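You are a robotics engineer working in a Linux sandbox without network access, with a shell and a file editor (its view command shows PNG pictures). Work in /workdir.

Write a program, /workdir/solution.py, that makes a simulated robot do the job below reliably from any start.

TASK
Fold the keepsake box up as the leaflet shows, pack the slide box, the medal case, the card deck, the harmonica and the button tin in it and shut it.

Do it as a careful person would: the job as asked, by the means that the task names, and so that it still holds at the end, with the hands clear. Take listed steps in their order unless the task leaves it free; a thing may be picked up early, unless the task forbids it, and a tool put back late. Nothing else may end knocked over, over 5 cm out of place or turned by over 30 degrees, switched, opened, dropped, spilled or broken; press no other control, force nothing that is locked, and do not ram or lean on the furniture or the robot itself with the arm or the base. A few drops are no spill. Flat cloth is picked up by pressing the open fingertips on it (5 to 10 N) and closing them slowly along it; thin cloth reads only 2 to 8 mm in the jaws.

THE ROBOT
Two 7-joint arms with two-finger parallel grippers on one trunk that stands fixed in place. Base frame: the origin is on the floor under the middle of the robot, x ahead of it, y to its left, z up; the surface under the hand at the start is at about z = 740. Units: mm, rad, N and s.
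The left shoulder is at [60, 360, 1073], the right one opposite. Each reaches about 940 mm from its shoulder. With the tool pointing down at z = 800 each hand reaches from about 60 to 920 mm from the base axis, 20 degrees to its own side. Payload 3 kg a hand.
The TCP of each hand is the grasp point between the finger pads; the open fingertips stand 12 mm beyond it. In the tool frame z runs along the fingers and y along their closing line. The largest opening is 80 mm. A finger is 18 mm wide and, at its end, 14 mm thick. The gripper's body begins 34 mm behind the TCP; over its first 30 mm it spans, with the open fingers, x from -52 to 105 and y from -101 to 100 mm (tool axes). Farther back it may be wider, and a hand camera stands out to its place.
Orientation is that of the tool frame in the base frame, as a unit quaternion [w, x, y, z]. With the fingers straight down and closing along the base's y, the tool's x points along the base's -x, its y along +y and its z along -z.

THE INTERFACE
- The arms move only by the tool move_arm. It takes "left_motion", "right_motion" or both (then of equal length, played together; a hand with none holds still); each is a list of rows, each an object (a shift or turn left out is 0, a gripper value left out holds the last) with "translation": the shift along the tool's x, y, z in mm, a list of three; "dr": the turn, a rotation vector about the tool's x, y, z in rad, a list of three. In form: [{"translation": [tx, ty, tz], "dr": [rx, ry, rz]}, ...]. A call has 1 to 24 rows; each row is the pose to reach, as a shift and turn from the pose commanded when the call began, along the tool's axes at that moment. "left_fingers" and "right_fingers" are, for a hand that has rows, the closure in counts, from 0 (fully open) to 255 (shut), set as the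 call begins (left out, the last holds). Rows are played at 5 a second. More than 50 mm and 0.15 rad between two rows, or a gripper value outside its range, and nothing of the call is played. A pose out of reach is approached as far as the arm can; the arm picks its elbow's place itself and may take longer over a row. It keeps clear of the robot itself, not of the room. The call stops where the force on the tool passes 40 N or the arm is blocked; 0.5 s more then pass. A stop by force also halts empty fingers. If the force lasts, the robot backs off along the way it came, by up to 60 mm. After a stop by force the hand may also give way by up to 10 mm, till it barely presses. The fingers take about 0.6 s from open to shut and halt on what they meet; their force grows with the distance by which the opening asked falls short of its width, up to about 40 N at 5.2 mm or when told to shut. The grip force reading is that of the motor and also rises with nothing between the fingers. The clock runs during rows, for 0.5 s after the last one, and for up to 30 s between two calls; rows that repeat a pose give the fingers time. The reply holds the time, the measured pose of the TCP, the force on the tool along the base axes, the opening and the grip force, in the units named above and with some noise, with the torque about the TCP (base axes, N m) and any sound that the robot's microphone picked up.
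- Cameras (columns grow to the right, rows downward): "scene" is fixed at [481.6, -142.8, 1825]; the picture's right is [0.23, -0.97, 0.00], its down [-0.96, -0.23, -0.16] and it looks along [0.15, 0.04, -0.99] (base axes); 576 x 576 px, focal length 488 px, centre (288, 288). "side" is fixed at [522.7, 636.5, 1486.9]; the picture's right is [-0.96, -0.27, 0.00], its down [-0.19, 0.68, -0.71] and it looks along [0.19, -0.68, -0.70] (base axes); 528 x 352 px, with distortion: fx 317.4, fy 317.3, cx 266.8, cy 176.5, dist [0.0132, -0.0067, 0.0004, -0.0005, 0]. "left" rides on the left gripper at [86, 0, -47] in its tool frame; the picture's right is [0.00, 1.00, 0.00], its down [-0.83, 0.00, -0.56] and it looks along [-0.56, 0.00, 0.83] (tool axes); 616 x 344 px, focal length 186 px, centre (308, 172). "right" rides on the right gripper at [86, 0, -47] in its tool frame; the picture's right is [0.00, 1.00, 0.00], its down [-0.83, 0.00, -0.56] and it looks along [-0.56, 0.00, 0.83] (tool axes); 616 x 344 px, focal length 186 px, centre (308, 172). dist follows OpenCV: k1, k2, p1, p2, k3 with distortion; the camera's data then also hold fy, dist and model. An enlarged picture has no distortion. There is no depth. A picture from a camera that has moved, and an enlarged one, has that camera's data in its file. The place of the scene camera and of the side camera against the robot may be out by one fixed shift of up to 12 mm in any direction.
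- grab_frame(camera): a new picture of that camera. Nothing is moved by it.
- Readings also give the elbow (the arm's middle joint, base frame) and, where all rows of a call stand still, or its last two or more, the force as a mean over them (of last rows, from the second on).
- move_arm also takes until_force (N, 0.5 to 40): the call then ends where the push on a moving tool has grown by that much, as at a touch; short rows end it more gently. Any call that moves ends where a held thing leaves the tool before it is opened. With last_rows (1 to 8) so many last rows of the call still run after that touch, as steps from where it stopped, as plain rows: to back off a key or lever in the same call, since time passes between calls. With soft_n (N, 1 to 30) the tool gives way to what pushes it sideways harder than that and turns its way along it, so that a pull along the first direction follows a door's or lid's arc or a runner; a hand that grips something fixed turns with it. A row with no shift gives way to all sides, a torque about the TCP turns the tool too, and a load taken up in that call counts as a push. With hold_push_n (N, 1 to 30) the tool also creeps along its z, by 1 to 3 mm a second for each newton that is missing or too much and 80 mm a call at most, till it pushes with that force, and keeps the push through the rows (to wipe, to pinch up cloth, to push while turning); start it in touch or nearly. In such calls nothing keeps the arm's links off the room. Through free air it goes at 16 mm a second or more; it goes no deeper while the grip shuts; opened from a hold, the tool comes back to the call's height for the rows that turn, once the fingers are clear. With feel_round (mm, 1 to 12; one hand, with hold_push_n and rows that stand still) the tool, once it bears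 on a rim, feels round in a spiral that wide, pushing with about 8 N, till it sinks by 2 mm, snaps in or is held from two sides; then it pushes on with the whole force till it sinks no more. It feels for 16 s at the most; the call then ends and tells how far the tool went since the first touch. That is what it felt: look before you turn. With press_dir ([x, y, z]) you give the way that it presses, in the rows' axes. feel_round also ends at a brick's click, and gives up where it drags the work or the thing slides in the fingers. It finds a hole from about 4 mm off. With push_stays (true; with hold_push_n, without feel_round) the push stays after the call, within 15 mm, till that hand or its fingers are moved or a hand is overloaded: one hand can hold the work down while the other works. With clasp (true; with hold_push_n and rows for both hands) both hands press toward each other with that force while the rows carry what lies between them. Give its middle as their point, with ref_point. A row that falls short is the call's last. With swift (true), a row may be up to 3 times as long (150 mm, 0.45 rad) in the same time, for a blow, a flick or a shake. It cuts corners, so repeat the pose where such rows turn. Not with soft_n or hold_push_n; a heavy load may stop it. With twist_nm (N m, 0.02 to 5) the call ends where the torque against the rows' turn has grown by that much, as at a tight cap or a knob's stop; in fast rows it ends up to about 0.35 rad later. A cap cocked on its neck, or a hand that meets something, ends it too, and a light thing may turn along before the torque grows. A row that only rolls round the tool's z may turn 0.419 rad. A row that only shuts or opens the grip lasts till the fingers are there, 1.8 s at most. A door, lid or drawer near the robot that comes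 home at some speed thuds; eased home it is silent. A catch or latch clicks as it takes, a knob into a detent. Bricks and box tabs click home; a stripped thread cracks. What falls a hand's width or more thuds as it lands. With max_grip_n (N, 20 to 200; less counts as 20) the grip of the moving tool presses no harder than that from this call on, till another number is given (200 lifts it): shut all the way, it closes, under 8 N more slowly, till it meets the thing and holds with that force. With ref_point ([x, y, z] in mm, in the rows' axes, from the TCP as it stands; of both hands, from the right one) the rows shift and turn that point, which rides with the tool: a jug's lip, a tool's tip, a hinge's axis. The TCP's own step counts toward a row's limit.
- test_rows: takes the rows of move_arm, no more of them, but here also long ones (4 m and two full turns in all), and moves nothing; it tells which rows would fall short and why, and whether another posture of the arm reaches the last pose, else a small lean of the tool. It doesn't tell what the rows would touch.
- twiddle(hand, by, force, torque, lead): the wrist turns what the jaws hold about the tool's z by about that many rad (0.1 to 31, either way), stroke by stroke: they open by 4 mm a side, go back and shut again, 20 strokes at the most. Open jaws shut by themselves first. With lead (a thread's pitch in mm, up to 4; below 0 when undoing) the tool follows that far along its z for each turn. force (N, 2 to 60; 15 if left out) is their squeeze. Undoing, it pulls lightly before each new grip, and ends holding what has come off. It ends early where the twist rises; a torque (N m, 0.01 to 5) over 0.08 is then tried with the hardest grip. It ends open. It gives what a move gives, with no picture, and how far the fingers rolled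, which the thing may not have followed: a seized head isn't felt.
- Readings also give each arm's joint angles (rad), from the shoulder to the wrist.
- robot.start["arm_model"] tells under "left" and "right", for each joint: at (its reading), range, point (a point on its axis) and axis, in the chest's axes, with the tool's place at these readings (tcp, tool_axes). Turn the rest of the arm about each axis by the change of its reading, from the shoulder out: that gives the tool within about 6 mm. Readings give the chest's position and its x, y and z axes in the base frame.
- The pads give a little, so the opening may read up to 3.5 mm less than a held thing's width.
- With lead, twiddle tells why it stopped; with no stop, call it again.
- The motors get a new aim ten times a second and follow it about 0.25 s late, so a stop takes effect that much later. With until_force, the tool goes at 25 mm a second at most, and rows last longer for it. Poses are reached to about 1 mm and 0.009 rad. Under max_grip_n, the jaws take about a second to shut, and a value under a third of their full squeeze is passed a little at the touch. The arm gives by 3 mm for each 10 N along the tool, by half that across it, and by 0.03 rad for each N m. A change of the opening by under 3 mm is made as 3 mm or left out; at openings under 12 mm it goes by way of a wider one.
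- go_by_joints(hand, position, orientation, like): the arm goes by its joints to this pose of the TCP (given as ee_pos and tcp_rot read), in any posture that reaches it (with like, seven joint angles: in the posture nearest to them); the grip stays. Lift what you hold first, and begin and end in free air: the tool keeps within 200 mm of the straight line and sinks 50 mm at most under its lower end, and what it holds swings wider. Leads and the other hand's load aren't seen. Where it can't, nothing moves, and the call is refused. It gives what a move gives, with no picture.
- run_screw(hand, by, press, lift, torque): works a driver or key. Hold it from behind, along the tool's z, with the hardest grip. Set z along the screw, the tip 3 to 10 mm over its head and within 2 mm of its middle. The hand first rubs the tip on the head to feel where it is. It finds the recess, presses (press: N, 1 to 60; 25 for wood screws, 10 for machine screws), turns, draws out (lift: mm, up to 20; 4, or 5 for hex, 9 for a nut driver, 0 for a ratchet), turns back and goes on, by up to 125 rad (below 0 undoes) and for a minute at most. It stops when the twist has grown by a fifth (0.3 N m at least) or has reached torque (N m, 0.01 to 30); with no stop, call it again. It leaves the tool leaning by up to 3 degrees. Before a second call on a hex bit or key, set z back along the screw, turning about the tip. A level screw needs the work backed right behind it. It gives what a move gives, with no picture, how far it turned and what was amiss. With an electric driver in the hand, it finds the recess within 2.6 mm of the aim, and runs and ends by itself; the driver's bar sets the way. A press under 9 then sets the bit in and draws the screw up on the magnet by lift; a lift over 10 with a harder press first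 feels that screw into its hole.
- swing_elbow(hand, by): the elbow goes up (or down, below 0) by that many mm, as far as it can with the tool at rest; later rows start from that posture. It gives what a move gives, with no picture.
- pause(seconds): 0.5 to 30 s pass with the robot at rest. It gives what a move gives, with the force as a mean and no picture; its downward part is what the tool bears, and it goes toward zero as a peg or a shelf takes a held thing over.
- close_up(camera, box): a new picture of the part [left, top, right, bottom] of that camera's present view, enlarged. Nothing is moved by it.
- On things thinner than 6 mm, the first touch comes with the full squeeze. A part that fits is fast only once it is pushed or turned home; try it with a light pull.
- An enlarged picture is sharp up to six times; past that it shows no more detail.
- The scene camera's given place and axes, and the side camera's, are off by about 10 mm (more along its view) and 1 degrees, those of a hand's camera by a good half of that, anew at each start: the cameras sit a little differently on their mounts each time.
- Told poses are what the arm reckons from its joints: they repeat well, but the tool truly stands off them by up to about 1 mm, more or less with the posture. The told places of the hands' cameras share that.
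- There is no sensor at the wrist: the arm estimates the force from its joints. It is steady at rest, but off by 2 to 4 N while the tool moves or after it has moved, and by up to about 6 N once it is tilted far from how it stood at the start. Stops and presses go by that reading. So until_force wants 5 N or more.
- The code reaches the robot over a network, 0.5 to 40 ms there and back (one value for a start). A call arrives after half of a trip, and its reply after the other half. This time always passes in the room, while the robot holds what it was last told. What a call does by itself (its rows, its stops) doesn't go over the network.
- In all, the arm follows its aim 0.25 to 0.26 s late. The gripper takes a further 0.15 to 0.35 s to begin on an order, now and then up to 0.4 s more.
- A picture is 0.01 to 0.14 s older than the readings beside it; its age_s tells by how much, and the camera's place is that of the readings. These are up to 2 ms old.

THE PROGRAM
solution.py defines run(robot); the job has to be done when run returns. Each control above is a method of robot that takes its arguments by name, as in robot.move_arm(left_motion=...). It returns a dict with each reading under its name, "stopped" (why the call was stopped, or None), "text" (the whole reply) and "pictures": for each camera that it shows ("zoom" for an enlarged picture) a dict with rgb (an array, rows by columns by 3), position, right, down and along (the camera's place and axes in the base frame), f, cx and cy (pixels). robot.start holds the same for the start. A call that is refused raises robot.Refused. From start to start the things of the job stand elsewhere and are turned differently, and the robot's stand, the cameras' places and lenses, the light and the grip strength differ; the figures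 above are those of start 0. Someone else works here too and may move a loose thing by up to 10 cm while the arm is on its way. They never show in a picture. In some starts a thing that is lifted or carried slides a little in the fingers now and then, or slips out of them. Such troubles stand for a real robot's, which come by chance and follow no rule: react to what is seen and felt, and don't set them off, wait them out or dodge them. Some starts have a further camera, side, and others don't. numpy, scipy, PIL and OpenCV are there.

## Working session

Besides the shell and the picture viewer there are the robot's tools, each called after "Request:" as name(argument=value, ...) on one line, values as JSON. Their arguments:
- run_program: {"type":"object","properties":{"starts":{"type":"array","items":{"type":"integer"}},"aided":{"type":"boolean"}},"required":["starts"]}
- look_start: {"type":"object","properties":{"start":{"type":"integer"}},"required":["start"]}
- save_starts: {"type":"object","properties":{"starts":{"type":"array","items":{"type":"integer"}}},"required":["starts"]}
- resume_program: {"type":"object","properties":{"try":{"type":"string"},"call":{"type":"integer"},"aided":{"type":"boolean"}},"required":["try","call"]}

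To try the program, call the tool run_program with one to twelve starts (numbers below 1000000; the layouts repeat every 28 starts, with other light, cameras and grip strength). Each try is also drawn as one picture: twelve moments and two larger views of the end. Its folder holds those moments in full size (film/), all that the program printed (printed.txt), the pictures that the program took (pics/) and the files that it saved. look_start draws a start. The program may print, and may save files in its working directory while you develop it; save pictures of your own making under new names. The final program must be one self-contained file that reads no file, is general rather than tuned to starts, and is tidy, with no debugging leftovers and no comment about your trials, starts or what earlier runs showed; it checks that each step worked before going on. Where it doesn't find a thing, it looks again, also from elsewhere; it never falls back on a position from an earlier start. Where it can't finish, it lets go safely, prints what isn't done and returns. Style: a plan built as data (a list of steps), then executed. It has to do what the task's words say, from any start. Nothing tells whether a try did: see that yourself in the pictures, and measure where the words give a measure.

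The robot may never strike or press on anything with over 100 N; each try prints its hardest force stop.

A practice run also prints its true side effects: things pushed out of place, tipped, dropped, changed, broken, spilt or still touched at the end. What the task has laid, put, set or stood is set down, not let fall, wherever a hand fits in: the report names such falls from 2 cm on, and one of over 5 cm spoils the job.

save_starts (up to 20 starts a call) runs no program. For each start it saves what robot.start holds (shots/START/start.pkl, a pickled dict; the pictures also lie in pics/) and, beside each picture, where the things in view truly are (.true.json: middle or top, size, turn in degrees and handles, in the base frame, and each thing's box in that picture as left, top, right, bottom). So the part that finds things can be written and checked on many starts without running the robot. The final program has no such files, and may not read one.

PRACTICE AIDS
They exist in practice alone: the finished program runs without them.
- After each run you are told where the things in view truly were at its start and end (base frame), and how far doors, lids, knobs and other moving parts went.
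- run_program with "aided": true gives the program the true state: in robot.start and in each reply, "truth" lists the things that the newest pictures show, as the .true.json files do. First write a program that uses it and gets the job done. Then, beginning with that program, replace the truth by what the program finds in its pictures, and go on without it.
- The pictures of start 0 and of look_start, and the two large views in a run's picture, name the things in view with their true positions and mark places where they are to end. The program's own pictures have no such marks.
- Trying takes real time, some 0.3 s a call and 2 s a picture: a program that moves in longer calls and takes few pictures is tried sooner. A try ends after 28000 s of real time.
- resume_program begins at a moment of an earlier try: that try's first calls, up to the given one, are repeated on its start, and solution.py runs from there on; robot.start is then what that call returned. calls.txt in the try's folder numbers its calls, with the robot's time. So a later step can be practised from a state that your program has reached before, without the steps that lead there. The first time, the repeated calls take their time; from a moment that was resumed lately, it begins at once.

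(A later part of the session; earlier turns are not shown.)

```bash
cd /workdir; cat src/e_pinch.py src/f_job.py
```

```text
# ------------------------------------------------------------ raising a panel with one hand

SET = 0.587     # a crease springs back to this share of the angle that it was held at


class Crease:
    """Where a panel's crease lies, and the poses of a hand that closes across it."""

    def __init__(self, blank, name, hand):
        panel = PANELS[name]
        self.length, self.angle = panel.length, blank[name]
        if name == 'wall top':
            self.length += PANELS['inner wall'].length
            self.angle += blank['inner wall']
        self.origin = blank.point(*panel.hinge)
        self.out = blank.axes @ [*panel.out, 0]
        self.level = blank.axes @ rz(-90 * SIDE[hand] if panel.out[0] else 0) @ DOWN
        self.outer = np.sign(self.level[:, 1] @ self.out)

    def point(self, out, height):
        return self.origin + self.out * out + UP * height

    def tilted(self, tilt):
        """The hand's rotation with the outer finger raised by tilt."""
        return turn(np.cross(self.out, UP), tilt) @ self.level

    def pose(self, heel, gap, tilt):
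        """The pose with the inner fingertip's far corner at heel."""
        return tip_pose(heel, self.tilted(tilt), y=-self.outer * (gap / 2 + FINGER))

    def above(self, out, height):
        return tip_pose(self.point(out, height), self.level)

    def pinch_for(self, angle, inside, most_tilt):
        """The gap and tilt at which the outer finger holds the panel at angle."""
        along, normal = unit(angle), unit(angle - 90)
        hinge = np.array([inside, -HALF_CARD]) + HALF_CARD * normal
        contact = hinge + (self.length - 6) * along
        width = np.sqrt(contact @ contact - 17.5 ** 2)
        tilt = heading(contact) - heading((width, 17.5))
        if tilt > most_tilt or angle > 90:
            tilt = most_tilt
            pad = 17.5 if angle < 90 + tilt else 0.0
            width = (hinge @ normal - pad * unit(tilt + 90) @ normal) / (unit(tilt) @ normal)
        return float(np.clip(width - FINGER, 0, 80)), tilt + 1


class Pinch:
    """A hand astride a crease: the inner fingertip holds the blank down, the outer one lifts the panel."""

    def __init__(self, arms, hand, crease, gain):
        self.arms, self.hand, self.crease, self.gain = arms, hand, crease, gain
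        self.heel = self.zero = self.tilt = self.width = self.asked = None

    @property
    def gap(self):
        return self.arms.gap(self.hand)

    @property
    def force(self):
        return self.arms.force(self.hand) - self.zero

    @property
    def squeeze(self):
        """The force between the outer pad and the panel's edge."""
        load = np.array([self.force @ self.crease.out, self.force[2]]) @ unit(self.tilt)
        short = self.gap - self.asked
        servo = self.arms.read(self.hand, 'finger_force') if short > 0.5 else self.gain * short
        return servo + load / 2

    def trim(self, press, pull, limit=2.5):
        return self.arms.trim(self.hand, self.zero + press * UP + pull * self.crease.out, limit)

    def put(self, tilt, width, ask=None, shift=0.0, rows=2, hold=0):
        """Tilt about the heel while the gap becomes width; ask is the gap to order."""
        poses = [self.crease.pose(self.heel + shift * part, self.width + (width - self.width) * part,
                                  self.tilt + (tilt - self.tilt) * part) for part in np.arange(1, rows + 1) / rows]
        self.tilt, self.width, self.heel = tilt, width, self.heel + shift
        self.asked = self.asked if ask is None else ask
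        self.arms.play(self.hand, poses + poses[-1:] * hold, ask)

    def land(self, inside, gap, tilt):
        self.heel, self.tilt, self.width, self.asked = self.crease.point(-inside, 8), tilt, gap, gap
        low = self.crease.pose(self.heel, gap, tilt)
        self.arms.move(self.hand, [raised(low, 45), raised(low, 12), low], gap)
        self.zero = self.arms.force(self.hand)
        self.put(tilt, gap, shift=-5.5 * UP)
        for _ in range(5):
            if self.force[2] > 3.5:
                break
            self.put(tilt, gap, shift=-1.5 * UP)

    def close(self, squeeze, shift):
        more = (squeeze - self.squeeze) / self.gain + self.gap - self.asked
        self.put(self.tilt, self.gap - 0.4, self.gap - max(3.1, more), shift, hold=1)

    def leave(self):
        self.arms.aim[self.hand] = self.arms.pose(self.hand)
        self.arms.shift(self.hand, 10 * UP)
        self.arms.rise(self.hand, 55, gap=80)

    def climb(self, press=27, pull=2):
        """Squeeze the edge of a low panel with the outer pad and tilt the hand, so that friction lifts it."""
        length, angle = self.crease.length, self.crease.angle
        edge = length * unit(angle)[0] + HALF_CARD * unit(angle)[1]
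        inside = min(88.5 - edge, 50)
        span = inside + edge - FINGER
        self.land(inside, min(80, span + 5), -1.6)
        self.put(self.tilt, span, span - 2.5, hold=2)
        for _ in range(4):
            if self.force[2] > press - 4:
                break
            self.put(self.tilt, self.gap, shift=self.trim(press, pull, 4))
        self.close(10, self.trim(press, pull))
        self.put(2, self.gap, shift=self.trim(press, pull), rows=3)
        inside = self.gap + FINGER - edge
        on_pad = np.clip(length * unit(angle)[1] - 3, -1, 16)

        def span_at(tilt):
            height = on_pad + HALF_CARD + inside * unit(tilt)[1]
            return inside * unit(tilt)[0] + np.sqrt(max(length ** 2 - height ** 2, 0))

        def lost(least):
            return self.squeeze < least and on_pad < 9

        for tilt in (5, 8, 11, 14, 17, 20, 22.5, 25, 27.5, 30):
            slack = span_at(self.tilt) - span_at(tilt)
            wanted = np.interp(tilt, [6, 14, 24], [16, 14, 11] if on_pad < 7 else [13, 12, 10]) + 0.85 * self.gain * slack
            for _ in range(3):
                if self.squeeze > wanted - 1:
                    break
                self.close(wanted, self.trim(press, pull))
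                if not lost(3.5):
                    break
            if lost(2.5) or self.gap < 36:
                break
            self.put(tilt, self.gap - slack, shift=self.trim(press, pull), rows=3)
            if lost(2.5):
                break
        if not lost(2.5):
            self.arms.pause(4)
        for _ in range(3):
            wider = min(80, self.gap + 8)
            self.put(self.tilt, wider - 1.5, wider, self.trim(press - 8, 0), rows=3)

    def sweep(self, goal, press=16):
        """Hook the outer finger under a raised panel and close the hand till the panel is at goal."""
        length, angle = self.crease.length, self.crease.angle - 4
        inside, most_tilt = length + 10, 22
        if length * unit(angle)[0] > 32 or goal < 126:
            inside, most_tilt, goal = min(50, 86 - length * unit(angle)[0]), 30, min(goal, 124)
        gap, tilt = self.crease.pinch_for(angle, inside, most_tilt)
        self.land(inside, min(80, gap + 10), max(tilt - 4, -1))
        self.put(self.tilt, self.width, shift=self.trim(press, 0, 4))
        for bent in np.linspace(angle + 6, goal, int((goal - angle) / 12) + 2):
            gap, tilt = self.crease.pinch_for(bent, inside, most_tilt)
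            self.put(tilt, gap, gap + (press * unit(tilt)[1] / 2 - 4) / self.gain, self.trim(press, 1), rows=3)
        self.arms.pause(4)
        for share in (0.85, 0.7, 0.55):
            gap, _ = self.crease.pinch_for(goal * share, inside, most_tilt)
            self.put(self.tilt, gap + 3, gap + 5, self.trim(press - 5, 0), rows=3)
        return goal


# ----------------------------------------------------------------------------------- the job

GOOD_FIT = 0.6      # this share of the blank's silhouette has to fit the picture
GRID = np.stack(np.meshgrid(np.arange(380.0, 1000, 5), np.arange(-760.0, 760, 5), indexing='ij'), axis=-1)


class Bench:
    """Seeing what lies on the table, and moving it about."""

    def __init__(self, robot):
        self.arms = Arms(robot)
        self.cameras = {hand: Camera() for hand in HANDS}
        self.gain = {}                  # of each gripper, in N for each mm that it falls short
        self.blank = Blank()
        self.work = Blank()             # where the blank is to lie while it is folded
        self.bare = np.zeros(GRID.shape[:2], bool)
        self.edge = None                # the x of the table's front edge
        self.places = {}                # of the keepsakes: x, y and yaw
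        self.packed = set()
        self.held = None                # the hand and the keepsake in it
        self.holder = None              # the hand that presses the blank down

    def view(self, hand):
        picture = self.arms.picture(hand)
        load = ()
        if self.held and self.held[0] == hand:
            load = (body(self.held[1], (0, 0, 0), -TABLE - 9 - TIP, 8) - [0, 0, 4]) * [1, 1, -1]
        return View(picture, self.cameras[hand], self.arms.flip, self.arms.pose(hand), self.arms.gap(hand), load)

    def overviews(self, x=500.0, y=250.0, height=320.0):
        for hand in HANDS:
            self.arms.travel(hand, (np.array([x, y * SIDE[hand], TABLE + height]), DOWN), gap=0)
        return [self.view(hand) for hand in HANDS]

    # ---- the blank

    def find_blank(self):
        for spot in ((500, 250, 320), (580, 300, 290), (450, 220, 340)):
            state, share = search_blank(self.overviews(*spot), self.blank.state)
            if share > 0.2:
                break
        else:
            raise GiveUp('the blank is not to be seen')
        if abs(state[2]) > 90 and not self.places:
            self.arms.mirror()
            self.cameras = {hand: self.cameras[OTHER[hand]] for hand in HANDS}
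            state[1:3] = -state[1], wrap(180 - state[2])
        self.blank.state = state

    def tune_camera(self, hand):
        """Work out how the hand's camera sits, from high and low looks at the flat blank, and how hard it grips."""
        camera = self.cameras[hand]
        for _ in range(3):
            self.arms.park(OTHER[hand])
            views, squeezes = [], []
            for yaw, x, y, height in ((0, -20, -110, 230), (75, 0, -90, 150), (90, -90, -30, 85), (0, -50, 110, 110),
                                      (-75, 0, 100, 150), (-90, -90, -30, 85)):
                spot = self.blank.point(x, 70 + (100 + y) * SIDE[hand], height)
                self.arms.travel(hand, (self.within_reach(hand, spot), rz(yaw * SIDE[hand]) @ DOWN), gap=0, height=85)
                views.append(self.view(hand))
                squeezes.append(self.arms.read(hand, 'finger_force'))
            self.gain[hand] = float(np.clip(np.median(squeezes) / 8.2, 2, 5))
            state, _ = coarse_pose(views, self.blank.state, 16, 3)
            for view in views:
                view.balance(state)
            for _ in range(3):
                state, share = fine_fit(views, state, pose_doubt(), camera)
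            if share > 0.8:
                self.blank.state = state
                return
            camera.mount = np.zeros(6)
            self.find_blank()
        raise GiveUp(f'the pictures of the {hand} camera do not agree')

    def measure(self, views, spans=None):
        """Fit the blank to the views; spans gives the hinges that have moved, each with its possible range."""
        spans = spans or {}
        doubt = pose_doubt() + np.where(self.blank.state != 0, 2.0, 0.0)
        doubt[[INDEX[hinge] for hinge in spans]] = 12.0
        fits = []
        for step in (0, 8, 40):
            state = self.blank.state
            if step:
                state, _ = coarse_pose(views, state, step, 2 if step < 10 else 4)
            trials = [state]
            for hinge, span in spans.items():
                trials = [bent for trial in trials
                          for bent in coarse_angles(views, trial, hinge, *span)[:3 if len(trials) == 1 else 1]]
            fits += [(*fine_fit(views, trial, doubt), 0.02 * rank) for rank, trial in enumerate(trials)]
            state, share, _ = max(fits, key=lambda fit: fit[1] - fit[2])
            if share > 0.88:
                break
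        if share > GOOD_FIT:
            self.blank.state = state
        return share > GOOD_FIT

    def look(self, hand, poses, spans=None, gap=None):
        """Measure the blank from the poses that poses() gives for it, and end at the last of them."""
        for attempt in range(5):
            before = self.blank.state.copy()
            views = []
            for point, rotation in poses():
                self.arms.travel(hand, (self.within_reach(hand, point), rotation), gap, height=80)
                views.append(self.view(hand))
            if self.measure(views, spans):
                change = abs(self.blank.state - before)
                if max(change[:2]) < 15 and change[2] < 4:
                    return
            else:
                self.look_again(hand, spans, attempt)
        raise GiveUp('the blank is lost from sight')

    def look_again(self, hand, spans, attempt):
        """Look for the blank from higher up."""
        spot = self.blank.point(-80, 160 if hand == 'left' else 0, 220 + 30 * attempt)
        self.arms.travel(hand, (self.within_reach(hand, spot), DOWN))
        views = [self.view(hand)]
        if not self.measure(views, spans):
            state, share = search_blank(views, self.blank.state)
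            if share > 0.3:
                self.blank.state = state

    def hover(self, x, y, height, yaw=0.0):
        """The pose with the fingertips at this point of the blank's frame, pointing down."""
        return tip_pose(self.blank.point(x, y, height), self.blank.axes @ rz(yaw) @ DOWN)

    def off_place(self):
        """How far the blank is from its work place."""
        return max(np.linalg.norm(self.blank.point(0, y) - self.work.point(0, y)) for y in (-100, 250))

    def drag(self, hand, handle, thickness, leeway):
        """Draw the blank to its work place by a wall; handle() gives the hand's pose astride that wall."""
        arms, blank = self.arms, self.blank
        for _ in range(5):
            if self.off_place() < leeway:
                return
            self.clear_way()
            arms.park(OTHER[hand])
            self.look(hand, lambda: [raised(handle(), 80)], gap=36)
            if self.off_place() < leeway or any(self.in_the_way(*item) for item in self.places.items()):
                continue
            p, r = handle()
            arms.move(hand, [(p - 40 * r[:, 2], r)])
            if not arms.touch(hand, (p, r), 9):
                arms.grip(hand, 0, rows=6, max_grip_n=20)
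                if abs(arms.gap(hand) - thickness) < 3:
                    blank.state[:3] = self.work.state[:3]
                    arms.move(hand, [handle()], step=12, swing=2)
                arms.grip(hand, 36, max_grip_n=200)
            arms.shift(hand, -40 * arms.aim[hand][1][:, 2])
            self.look(hand, lambda: [raised(handle(), 80)])
        raise GiveUp('the blank cannot be drawn to where the hands reach it')

    def settle(self, leeway=12.0):
        """Bring the blank back to its work place by the near side wall."""
        hand = self.hand_for(self.blank.point(-100, 0))

        def handle():
            crease = Crease(self.blank, 'near side', hand)
            out, height = 38 * unit(crease.angle)
            return crease.point(out, HALF_CARD + height), crease.tilted(crease.angle - 90)

        self.drag(hand, handle, 3.5, leeway)

    def hold_down(self, hand, y, force=25):
        """Keep the blank down with the shut fingers of one hand, which leans away from the other."""
        def pose(height):
            rotation = self.blank.axes @ rx(-15 * SIDE[hand]) @ rz(-90 * SIDE[hand]) @ DOWN
            return tip_pose(self.blank.point(0, y, height), rotation, x=HALF_FINGER)

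        self.arms.park(OTHER[hand])
        self.look(hand, lambda: [pose(115)], gap=0)
        self.arms.move(hand, [pose(15), pose(6)])
        self.holder = hand
        self.arms.bear(hand, self.arms.force(hand) + force * UP)

    def release(self):
        if self.holder:
            hand, self.holder = self.holder, None
            self.arms.rise(hand, 110)

    # ---- the keepsakes

    def survey(self):
        """Find the table's edge, its bare parts and the keepsakes, and choose the work place."""
        for spot in ((540, 300, 300), (650, 400, 260), (560, 220, 220)):
            views = self.overviews(*spot)
            for view in views:
                pixels, seen = view.project(np.insert(GRID, 2, TABLE, axis=-1))
                self.bare |= seen & (view.sample(view.table, pixels) > 0.9)
            self.edge = float(GRID[np.argmax(self.bare.sum(axis=1) > 30), 0, 0])
            for name in THINGS:
                if name not in self.places:
                    self.sight(name, views, self.on_table)
            if len(self.places) == len(THINGS):
                return self.choose_work_place()
        raise GiveUp('not found: ' + ', '.join(name for name in THINGS if name not in self.places))

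    def choose_work_place(self):
        self.work.state[:2] = max(600.0, self.edge + 85), -30.0

    def on_table(self, point):
        return self.edge < point[0] < 1050 and abs(point[1]) < 720

    def floor_at(self, point):
        """How high over the table a keepsake lies there."""
        x, y, _ = self.blank.local(np.array([*point[:2], TABLE]))
        return 3.0 if abs(x) < 100 and -105 < y < 360 else 0.0

    def sight(self, name, views, allowed, floor=0.0):
        """Note where the views show the keepsake; False if they do not."""
        best = 0.0
        for view in views:
            pose, fit = find_thing(view, name, self.blank.state, self.edge, allowed, floor)
            if fit > 0.4 and fit - np.linalg.norm(pose[:2] - view.origin[:2]) / 2000 > best:
                best = fit - np.linalg.norm(pose[:2] - view.origin[:2]) / 2000
                self.places[name] = pose
        return best > 0

    def seek(self, name):
        """Look for a keepsake that is not where it was."""
        last = self.places[name]
        hand = self.hand_for(last)
        spots = [(last[0] - 60, np.clip(last[1], -420, 420), 200), (540, 300 * SIDE[hand], 300),
                 (*self.blank.point(-70, 0)[:2], 220), (640, 400 * SIDE[hand], 260), (540, -150 * SIDE[hand], 300)]
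        self.arms.park(OTHER[hand])
        for x, y, height in spots:
            self.arms.travel(hand, (self.within_reach(hand, (max(x, 450), y, TABLE + height), 740), DOWN), gap=0)
            if self.sight(name, [self.view(hand)], self.on_table):
                return
        raise GiveUp(f'the {name} is lost from sight')

    @staticmethod
    def hand_for(point):
        return 'left' if point[1] > 40 else 'right'

    @staticmethod
    def within_reach(hand, point, most=REACH - 10):
        way = np.array(point[:2]) - SHOULDER[hand][:2]
        return np.append(SHOULDER[hand][:2] + way * min(1.0, most / np.linalg.norm(way)), point[2])

    def room_round(self, points, name):
        """The least distance from the points to any keepsake but the named one."""
        return min(np.linalg.norm(points[:, None] - footprint(other, place), axis=2).min()
                   for other, place in self.places.items() if other != name)

    def in_the_way(self, name, place):
        """Whether the blank, on its way to the work place, or the hands there would meet the keepsake."""
        if name in self.packed:
            return False
        points = footprint(name, place)
        now, goal = self.blank.state[:3], self.work.state[:3]
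        gaps = [distance_to_blank(points, now + (goal - now) * part) for part in np.linspace(0, 1, 9)]
        by_handle = np.linalg.norm(points - self.blank.point(-160, 0)[:2], axis=1).min() < 35
        return gaps[-1] < 30 or min(gaps) < min(12, gaps[0] - 3) or by_handle

    def spare_place(self, hand, name):
        """A place on the table for the keepsake that is near, out of the way and not by an end of the table."""
        table = np.zeros(self.bare.shape, np.uint8)
        cv2.drawContours(table, cv2.findContours(np.uint8(self.bare), cv2.RETR_EXTERNAL, cv2.CHAIN_APPROX_NONE)[0], -1, 1, -1)
        low, high = GRID[0, np.flatnonzero(table.sum(axis=0) > 20)[[0, -1]], 1]
        thing = THINGS[name]
        table = cv2.erode(table, np.ones((int(thing.length + 30) // 5 | 1, int(thing.width + 30) // 5 | 1)))
        options = []
        for spot in GRID[::3, ::3][table[::3, ::3] > 0]:
            if not 380 < reach(hand, spot) < 745 or spot[1] * SIDE[hand] > 600:
                continue
            place = np.append(spot, 0.0)
            points = footprint(name, place)
            gap = min(distance_to_blank(points, self.work.state), distance_to_blank(points, self.blank.state) + 15)
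            room = self.room_round(points, name) if gap > 36 else 0
            if room > 25:
                by_end = 115 - min(spot[1] - low, high - spot[1])
                cramped = np.maximum(0, [by_end, 60 - gap, 45 - room]) @ [20, 5, 5]
                options.append((np.linalg.norm(spot - self.places[name][:2]) + cramped, place))
        for _, place in sorted(options, key=lambda option: option[0]):
            if not self.in_the_way(name, place):
                return place
        raise GiveUp(f'there is no room to put the {name} aside')

    def clear_way(self):
        """Put aside the keepsakes that lie where the blank is to be folded."""
        for name in THINGS:
            for _ in range(4):
                if not self.in_the_way(name, self.places[name]):
                    break
                hand = self.approach(name)
                place = self.spare_place(hand, name)
                if self.take(hand, name):
                    self.put_down(hand, name, place, clearance=28)

    def grasp_pose(self, hand, name, place, floor):
        yaw = wrap(place[2], 180)
        if is_round(name) and not floor:
            def room(yaw):
                fingers = place[:2] + np.outer([-42, 42], unit(yaw + 90))
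                return min(self.room_round(fingers, name), 25) - abs(yaw) / 100
            yaw = max(range(-90, 91, 30), key=room)
        if abs(yaw) > 80:
            yaw = wrap(yaw + 90 * SIDE[hand], 180) - 90 * SIDE[hand]
        return tip_pose([place[0], place[1], TABLE + floor + 9], rz(yaw) @ DOWN)

    def approach(self, name):
        """Bring a hand over the keepsake, ready to take it, and return that hand."""
        arms = self.arms
        for _ in range(8):
            place = self.places[name]
            hand, floor = self.hand_for(place), self.floor_at(place)
            arms.park(OTHER[hand])
            far = reach(hand, place) > REACH
            if far:
                pose = self.within_reach(hand, (*place[:2], TABLE + 120), 750), rz(heading(place - SHOULDER[hand])) @ DOWN
            else:
                pose = raised(self.grasp_pose(hand, name, place, floor), 90)
            arms.travel(hand, pose, gap=min(80, THINGS[name].width + 18))
            if not self.sight(name, [self.view(hand)], lambda spot: np.linalg.norm(spot - place[:2]) < 130, floor):
                self.seek(name)
            elif far and reach(hand, self.places[name]) > REACH:
                self.draw_near(hand, name)
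            elif not far:
                change = self.places[name] - place
                if np.linalg.norm(change[:2]) < 15 and abs(wrap(change[2], 180)) < 10:
                    return hand
        raise GiveUp(f'the {name} cannot be reached')

    def draw_near(self, hand, name):
        """Slide a keepsake into reach with a fingertip on its top."""
        arms, place = self.arms, self.places[name]
        distance, bearing = reach(hand, place), heading(place - SHOULDER[hand])

        def goal(swerve):
            ways = place[:2] - np.outer(np.arange(5, 260, 5), unit(bearing + swerve))
            path = ways[:np.argmax([reach(hand, way) < REACH - 25 for way in ways]) + 1]
            room = min(self.room_round(path, name), distance_to_blank(path, self.blank.state) + 30)
            return min(room, radius(name) + 30) - abs(swerve) / 10, path[-1]

        end = max((goal(swerve) for swerve in range(-45, 46, 15)), key=lambda option: option[0])[1]
        rotation = rz(bearing) @ ry(-np.clip((distance - 770) / 3.3, 8, 35)) @ DOWN
        pose = tip_pose([*place[:2], TABLE + THINGS[name].height], rotation, x=HALF_FINGER)
        arms.move(hand, [(pose[0] + 80 * UP + 30 * arms.inward(hand), rotation), raised(pose, 15), raised(pose, 3)], gap=0)
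        arms.bear(hand, arms.force(hand) + 12 * UP, steps=5)
        arms.shift(hand, np.append(end - place[:2], 0), step=8)
        arms.rise(hand, 60)
        self.places[name] = np.append(end, place[2])

    def holds(self, hand, name):
        return abs(self.arms.gap(hand) - THINGS[name].width + 1) < 5

    def take(self, hand, name):
        """Grip the keepsake that the hand hovers over; False if that failed."""
        arms, place = self.arms, self.places[name]
        pose = self.grasp_pose(hand, name, place, self.floor_at(place))
        if abs(wrap(heading(pose[1][:, 0]) - heading(arms.aim[hand][1][:, 0]))) > 90:
            pose = pose[0], rz(180) @ pose[1]
        arms.move(hand, [raised(pose, 50), raised(pose, 22)])
        if not arms.touch(hand, pose, 9):
            arms.grip(hand, 0, rows=6, max_grip_n=20)
            if self.holds(hand, name):
                self.held = hand, name
                return True
            arms.grip(hand, min(80, arms.gap(hand) + 15), max_grip_n=200)
        arms.rise(hand, 70)
        return False

    def lower(self, hand, name, pose):
        """Set the held keepsake down at pose and let go; False if it came to rest on something else."""
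        arms = self.arms
        arms.touch(hand, raised(pose, -1), 7)
        if arms.pose(hand)[0][2] > pose[0][2] + 8:
            arms.shift(hand, 20 * UP)
            return False
        arms.grip(hand, arms.gap(hand) + 7.5, max_grip_n=200)
        self.held = None
        arms.move(hand, [raised(pose, 25), raised(pose, 100)], step=25)
        return True

    def put_down(self, hand, name, place, clearance):
        """Carry the held keepsake to a place on the table."""
        pose = self.grasp_pose(hand, name, place, 0.0)
        self.arms.travel(hand, raised(pose, clearance), height=clearance + 9 + TIP)
        if not self.holds(hand, name):
            self.held = None
            self.seek(name)
        elif self.lower(hand, name, pose):
            self.places[name] = place
            if not self.sight(name, [self.view(hand)], lambda spot: np.linalg.norm(spot - place[:2]) < 100):
                self.seek(name)
        else:
            raise Stopped(f'the {name} does not come down on the table')
```

```bash
cd /workdir; cat src/g_fold.py
```

```text
# The roll of the inner wall: y and z of the inner fingertip's edge, the hand's lean and its gap.
ROLL = ((-150, 70, 36, 45), (-122, 58, 36, 45), (-99, 57, 36, 45), (-85, 61, 36, 45), (-72.5, 64, 36, 45),
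        (-68, 53, 27, 46), (-68.5, 43.5, 19, 42.5), (-72, 34.5, 11, 37.5), (-76, 26, 3, 33))


def along_front(angle):
    """The direction, as (y, z), of a front panel that has been raised by angle."""
    return unit(180 - angle)


class Job(Bench):
    """The steps of the leaflet, and the packing."""

    def raise_panel(self, name, aim, least):
        """Fold a panel up till it stays at about aim, and at least at least."""
        hand = self.hand_for(self.blank.point(*PANELS[name].hinge))

        def poses():
            crease = Crease(self.blank, name, hand)
            return [crease.above(-170, 82), crease.above(-5, 72)]

        goal, swept = aim / SET, None
        for _ in range(14):
            self.arms.park(OTHER[hand])
            self.look(hand, poses, {name: (-4, 124)}, gap=80)
            crease = Crease(self.blank, name, hand)
            if crease.angle > least:
                return
            if swept == goal:
                goal = min(goal + (aim - crease.angle) / SET, 178)
            if name != 'near side' and self.off_place() > (25 if reach(hand, crease.origin) < REACH - 15 else 12):
                self.settle()
                swept = None
                continue
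            pinch = Pinch(self.arms, hand, crease, self.gain[hand])
            try:
                swept = pinch.sweep(goal) if crease.length * unit(crease.angle)[1] > 23 else pinch.climb()
            except Stopped:
                swept = None
            pinch.leave()
        raise GiveUp(f'the {name} does not stay up')

    def crease_sides(self):
        """Press both side walls far over, so that they stay upright."""
        self.settle(leeway=20)
        self.hold_down('left', 240)
        for name in ('far side', 'near side'):
            def poses():
                crease = Crease(self.blank, name, 'right')
                return [crease.above(-150, 90), crease.above(0, 85)]

            ears = [name.replace('side', end + ' ear') for end in ('front', 'back')]
            self.look('right', poses, {name: (40, 124)}, gap=0)
            for goal in (160, 164, 168):
                if self.blank[name] < 90:
                    self.press_over('right', Crease(self.blank, name, 'right'), goal)
                    self.blank[ears[0]] = self.blank[ears[1]] = -42
                    self.look('right', poses, {name: (40, 124), ears[1]: (-56, 4)})
            if self.blank[name] < 84:
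                raise GiveUp(f'the {name} leans out')
        self.release()

    def press_over(self, hand, crease, goal, most=31):
        """Push a standing wall inward with shut fingers, then press on its edge till it is at goal."""
        arms = self.arms

        def pose(angle, radius, off=0.0):
            out, height = radius * unit(angle) + (HALF_CARD + off) * unit(angle - 90)
            return crease.pose(crease.point(out, HALF_CARD + height), 0, 0)

        start = pose(crease.angle, 43, 11)
        arms.move(hand, [raised(start, 45), start])
        zero = arms.force(hand)
        arms.move(hand, [pose(90, 43), pose(105, 43), pose(120, 46), pose(130, 52), pose(135, 56)], step=8)
        for _ in range(14):
            height = arms.pose(hand)[0][2] - TIP - TABLE - 2.8
            angle = 180 - np.degrees(np.arcsin(np.clip(height / crease.length, 0, 1)))
            if angle > goal:
                break
            shift = arms.trim(hand, zero + most * UP, 3.5)
            lead = (crease.point(crease.length * unit(angle + 3)[0] + FINGER - 5, 0) - arms.pose(hand)[0]) @ crease.out
            arms.move(hand, [(arms.aim[hand][0] + shift + (np.clip(lead, -3, 3) - shift @ crease.out) * crease.out,
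                              crease.level)] * 3)
        arms.pause(4)
        arms.move(hand, [pose(150, 47), pose(135, 43), pose(120, 43), pose(105, 43), pose(90, 43, 3)], step=6)
        arms.rise(hand, 45)

    def fold_ears(self, end, aim):
        """Swing the two ears of one end in, while the other hand keeps the blank down."""
        hand, sign = ('left', 1) if end == 'back' else ('right', -1)
        self.settle(leeway=20)
        self.hold_down(OTHER[hand], -185 if end == 'back' else 220)
        for side, across in (('far', 1), ('near', -1)):
            name = f'{side} {end} ear'

            def pose(angle, off=0.0):
                rotation = self.blank.axes @ rx(-20 * sign) @ DOWN
                along, normal = unit(angle - 90), unit(angle)
                spot = (42 if angle > 0 else 30) * along - (HALF_CARD + off) * normal
                spot[0] -= HALF_FINGER * np.clip(5 * normal[0], -1, 1)
                if angle < 0:
                    spot[0] = 59.8 * along[0] - HALF_CARD - HALF_FINGER - off
                point = self.blank.point(across * (101.6 - spot[0]), sign * (103.2 - spot[1]), 20)
                return tip_pose(point, rotation, y=-sign * FINGER)

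            def poses():
                return [self.hover(across * 90, sign * 110, 110)]

            for attempt in range(4):
                self.look(hand, poses, {name: (-56, 100)}, gap=0)
                if self.blank[name] > 45:
                    break
                if attempt == 3:
                    raise GiveUp(f'the {name} does not stay in')
                first = min(self.blank[name] - 6, -10)
                self.arms.move(hand, [raised(pose(first, 6), 60), pose(first, 6)])
                goal = aim / SET
                path = (first / 2, 1, 10, 20, 30, 45, 60, 75, 90, 105, 120, 135, goal)
                self.arms.move(hand, [pose(angle) for angle in path], step=7)
                self.arms.pause(4)
                self.arms.move(hand, [pose(angle) for angle in (130, 110, 90, 75)], step=8)
                self.arms.rise(hand, 60)
                self.blank[name], self.blank[f'{side} side'] = aim, 89
            self.blank[name] = aim
        self.arms.park(hand)
        self.release()

    def look_at_front(self, spans):
        self.look('right', lambda: [self.hover(0, -240, 100), self.hover(0, -140, 130)], spans, gap=56)

    def raise_front(self):
        """Lift the front wall, with the standing inner wall as its handle."""
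        arms, blank = self.arms, self.blank
        self.settle(leeway=20)
        self.hold_down('left', 220)
        for _ in range(4):
            self.look_at_front({'front wall': (-2, 94), 'wall top': (10, 110)})
            low = blank['front wall']
            if low > 33:
                return

            def pose(angle, out=0.0):
                handle = 75 + angle / 3
                y, z = [-106.5, HALF_CARD] + 51.1 * along_front(angle) + (36.5 + out) * along_front(handle)
                return blank.point(0, y, z), blank.axes @ rx(90 - handle) @ DOWN

            arms.move('right', [raised(pose(low, 45), 30), pose(low, 45), pose(low)])
            arms.grip('right', 0, rows=6, max_grip_n=20)
            if 1 < arms.gap('right') < 6:
                arms.move('right', [pose(angle) for angle in np.linspace(low, 88, 8)], step=4)
                arms.pause(4)
                arms.move('right', [pose(75), pose(62)], step=5)
                blank['front wall'], blank['wall top'] = 46, 43
            arms.grip('right', 44, max_grip_n=200)
            arms.rise('right', 60)
        raise GiveUp('the front wall does not stay up')

    def jaws(self, y, z, lean, gap):
        """The pose with the right hand astride the front wall, its inner fingertip's edge at (y, z)."""
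        return tip_pose(self.blank.point(0, y, z), self.blank.axes @ rx(lean) @ DOWN, y=gap / 2)

    def roll_inner_wall(self):
        """Stand the front wall up with the outer finger, and roll the inner wall down with the inner one."""
        if not self.holder:
            self.hold_down('left', 220)
        self.arms.travel('right', self.jaws(-172, 80, 36, 45), gap=45, height=135)
        for y, z, lean, gap in ROLL:
            self.arms.move('right', [self.jaws(y, z, lean, gap)], gap, step=6, swing=3.5)
        self.release()

    def seat_tabs(self):
        """Pinch the double wall and rock the hand, which works the tabs into their slots, then press them home."""
        arms, blank = self.arms, self.blank
        clicks = arms.clicks

        def pinch(lean):
            return blank.point(0, -103.2, 26), blank.axes @ rx(lean) @ DOWN

        arms.move('right', [self.jaws(-78, 14, -12, 35)], gap=35, step=8, swing=3.5)
        arms.move('right', [pinch(-12)] * 5, gap=0, step=3, max_grip_n=24)
        for _ in range(4):
            if arms.clicks == clicks:
                arms.move('right', [pinch(3), pinch(3), pinch(-12), pinch(-12)], swing=2)
        arms.grip('right', 32, max_grip_n=200)
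        arms.move('right', [pinch(0)], swing=4)
        arms.bear('right', arms.force('right') + 26 * UP, limit=3)
        arms.pause(2)
        arms.move('right', [pinch(0)], step=4)
        arms.grip('right', 32 if arms.clicks > clicks else 80)
        arms.rise('right', 70)
        return arms.clicks > clicks

    def lock_front(self):
        """Roll the inner wall over the ears, and press its tabs into their slots."""
        blank = self.blank
        for attempt in range(5):
            if attempt or not self.holder:
                self.look_at_front({'front wall': (30, 94), 'inner wall': (0, 110)})
            if blank['front wall'] < 82:
                self.roll_inner_wall()
            else:
                self.arms.travel('right', self.jaws(-70, 30, 0, 50), gap=50)
            blank['front wall'], blank['wall top'], blank['inner wall'] = 89, 70, 50
            if self.seat_tabs():
                blank['wall top'] = blank['inner wall'] = 90
                self.look_at_front({'front wall': (30, 94)})
                if blank['front wall'] > 82:
                    return
        raise GiveUp('the tabs of the front wall do not catch')

    # ---- packing

    def is_packed(self, name):
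        corners = self.blank.local(body(name, self.places[name]))
        return bool((abs(corners[:, :2]) < 104).all())

    def pack(self, name):
        """Lay a keepsake in its place in the box."""
        arms, blank = self.arms, self.blank
        x, y, yaw = THINGS[name].spot
        for _ in range(6):
            hand = self.approach(name)
            if not self.take(hand, name):
                continue

            def pose(height=0.0):
                return self.hover(x, y, 12 + height, -yaw * SIDE[hand])

            arms.shift(hand, 15 * UP, step=8)
            self.look(hand, lambda: [pose(60)])
            if not self.holds(hand, name):
                self.held = None
                self.seek(name)
                continue
            arms.move(hand, [pose(58)])
            if not self.lower(hand, name, pose()):
                raise Stopped(f'the {name} does not go down in the box')
            self.places[name] = np.append(blank.point(x, y)[:2], blank.yaw + yaw)
            if not self.sight(name, [self.view(hand)], lambda spot: self.floor_at(spot) > 0, 3.0):
                self.seek(name)
            if self.is_packed(name):
                self.packed.add(name)
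                return
        raise GiveUp(f'the {name} is not in the box')

    # ---- the lid

    def draw_box_along(self):
        """Draw the box by its front wall to where both hands reach the lid."""
        self.work.state[:3] = max(620.0, self.edge + 85), -205.0, 0.0
        self.drag('right', lambda: self.hover(0, -103.2, 38), 9.5, 15)

    def lid_point(self, back, lid, length):
        """The point (y, z) that lies at length along the lid."""
        return [106.5, HALF_CARD] + 51.1 * unit(back) + length * unit(back + lid)

    def backing(self, x, y, z, lean):
        """The left hand's pose for leaning its shut fingers on the box from behind."""
        return tip_pose(self.blank.point(x, y, z), self.blank.axes @ rx(-lean) @ rz(-90) @ DOWN, x=-HALF_FINGER)

    def raise_lid(self):
        """Stand the back wall and the lid up, with the flap as a handle, and back them with the left hand."""
        arms, blank = self.arms, self.blank
        arms.park('left')
        self.look('right', lambda: [self.hover(-60, 200, 130, 30)], {'flap': (30, 110)}, gap=50)
        low = blank['back wall'] + blank['lid']
        slope = low + blank['flap'] - 75

        def pose(back, out=0.0):
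            lean = slope + (50 - slope) * (back - low) / (88 - low)
            y, z = self.lid_point(back, 10 * min(1, (back - low) / 25), 203.5) + (30 + out) * unit(90 + lean)
            return blank.point(-30, y, z), blank.axes @ rx(lean) @ ry(-15) @ DOWN

        arms.move('right', [pose(low, 70), pose(low)])
        arms.grip('right', 0, rows=6, max_grip_n=20)
        if not 1 < arms.gap('right') < 7:
            raise Stopped('the flap is not in the fingers')
        arms.move('right', [pose(back) for back in np.linspace(low, 88, 16)[1:]], step=12)
        arms.move('left', [self.backing(-65, 220, 130, 55)], gap=0)
        arms.move('left', [self.backing(-65, 120, 112, 55), self.backing(-65, 102.5, 112, 55)], step=12)
        arms.pause(2)
        arms.grip('right', 60, max_grip_n=200)
        arms.move('right', [pose(88, 55)], gap=80)
        blank['back wall'], blank['lid'], blank['flap'] = 87, 10, 45

    def straddle(self, lid, flap, back=45.0, gap=None, lean=None):
        """The right hand's pose and gap with one fingertip on the lid and the other on the flap."""
        on_lid = self.lid_point(88, lid, 203 - back) + HALF_CARD * unit(lid - 2)
        on_flap = self.lid_point(88, lid, 203) + 22 * unit(88 + lid + flap) + HALF_CARD * unit(lid + flap - 2)
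        gap = gap or float(np.linalg.norm(on_lid - on_flap))
        lean = heading(on_lid - on_flap) if lean is None else lean
        return tip_pose(self.blank.point(35, *on_lid), self.blank.axes @ rx(lean) @ DOWN, y=gap / 2), gap

    def shut_lid(self):
        """Bring the lid down, tuck its flap in behind the front wall and press it flush."""
        arms, blank = self.arms, self.blank
        start, _ = self.straddle(1, 105, 18, 80, -8)
        arms.move('right', [raised(start, 70)])
        arms.move('right', [start] + [self.straddle(lid, 105, 18 + lid / 5, 80, -8)[0] for lid in (8, 16, 24, 32)], step=12)
        arms.move('left', [self.backing(-65, 122, 112, 55), self.backing(30, 122, 40, 35),
                           self.backing(30, 109.3, 40, 35)], step=12)
        arms.move('right', [self.straddle(lid, 105, 25, 80, -10)[0] for lid in (40, 48, 56, 62, 68, 73)], step=12)
        for lid, flap in ((73, 15), (73, 35), (73, 55), (73, 75), (73, 92), (74, 112), (78, 110), (81, 106), (83, 101)):
            pose, gap = self.straddle(lid, flap)
            arms.move('right', [pose] * 2, gap, step=10, swing=3.5)
        pose, gap = self.straddle(83, 101, gap=gap + 8)
        arms.move('right', [pose] * 3, gap)
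        arms.rise('right', 45)
        arms.move('right', [self.hover(0, -60, 125)], gap=0)
        arms.move('right', [self.hover(0, -60, 85)])
        arms.touch('right', self.hover(0, -60, 53), 14)
        arms.pause(4)
        arms.rise('right', 60)
        arms.shift('left', blank.axes @ [0, 60, 0])
        arms.park('left')
        blank['back wall'], blank['lid'], blank['flap'] = 88, 92, 87
        self.look('right', lambda: [self.hover(-110, 0, 120)], {'lid': (40, 96)})
        if blank['back wall'] + blank['lid'] < 177:
            raise GiveUp('the lid does not stay shut')

    def let_go(self):
        """Put down what is held, open the fingers and take both hands clear, the one that holds the blank last."""
        arms = self.arms
        for hand in sorted(HANDS, key=lambda hand: hand == self.holder):
            try:
                if self.held and self.held[0] == hand and self.holds(hand, self.held[1]):
                    name = self.held[1]
                    self.put_down(hand, name, self.places[name], clearance=62)
                if arms.gap(hand) > 1:
                    arms.grip(hand, 80, max_grip_n=200)
                arms.lift(hand, 130)
            except (Stopped, GiveUp):
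                continue
        self.held = self.holder = None

    def stand_clear(self):
        for hand in HANDS:
            self.arms.park(hand)


PLAN = [
    ('find the blank', Job.find_blank),
    ('tune the left camera', Job.tune_camera, 'left'),
    ('tune the right camera', Job.tune_camera, 'right'),
    ('find the keepsakes', Job.survey),
    ('make room', Job.clear_way),
    ('raise the near side wall', Job.raise_panel, 'near side', 73, 62),
    ('draw the blank into reach', Job.settle),
    ('raise the far side wall', Job.raise_panel, 'far side', 73, 62),
    ('crease the side walls upright', Job.crease_sides),
    ('fold the back ears in', Job.fold_ears, 'back', 88),
    ('fold the front ears in', Job.fold_ears, 'front', 85),
    ('crease the inner wall', Job.raise_panel, 'wall top', 66, 52),
    ('raise the front wall', Job.raise_front),
    ('roll the inner wall into its slots', Job.lock_front),
    ('raise the far wing', Job.raise_panel, 'far wing', 97, 91),
    ('raise the near wing', Job.raise_panel, 'near wing', 97, 91),
    ('raise the flap', Job.raise_panel, 'flap', 58, 48),
    *[(f'pack the {name}', Job.pack, name) for name in THINGS],
    ('draw the box along', Job.draw_box_along),
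    ('raise the back wall and the lid', Job.raise_lid),
    ('shut the lid', Job.shut_lid),
    ('take the hands clear', Job.stand_clear),
]


def carry_out(job, action, arguments, tries=3):
    """Do one step; where a move of it is stopped, let go and begin it anew."""
    for _ in range(tries):
        try:
            return action(job, *arguments)
        except Stopped as stop:
            why = stop
            job.let_go()
    raise GiveUp(why)


def run(robot):
    job = Job(robot)
    for number, (_, action, *arguments) in enumerate(PLAN):
        try:
            carry_out(job, action, arguments)
        except (GiveUp, robot.Refused) as why:
            job.let_go()
            print(f'Gave up: {why}. Not done: ' + '; '.join(step[0] for step in PLAN[number:]))
            return
    print('The box is folded, packed and shut.')
```

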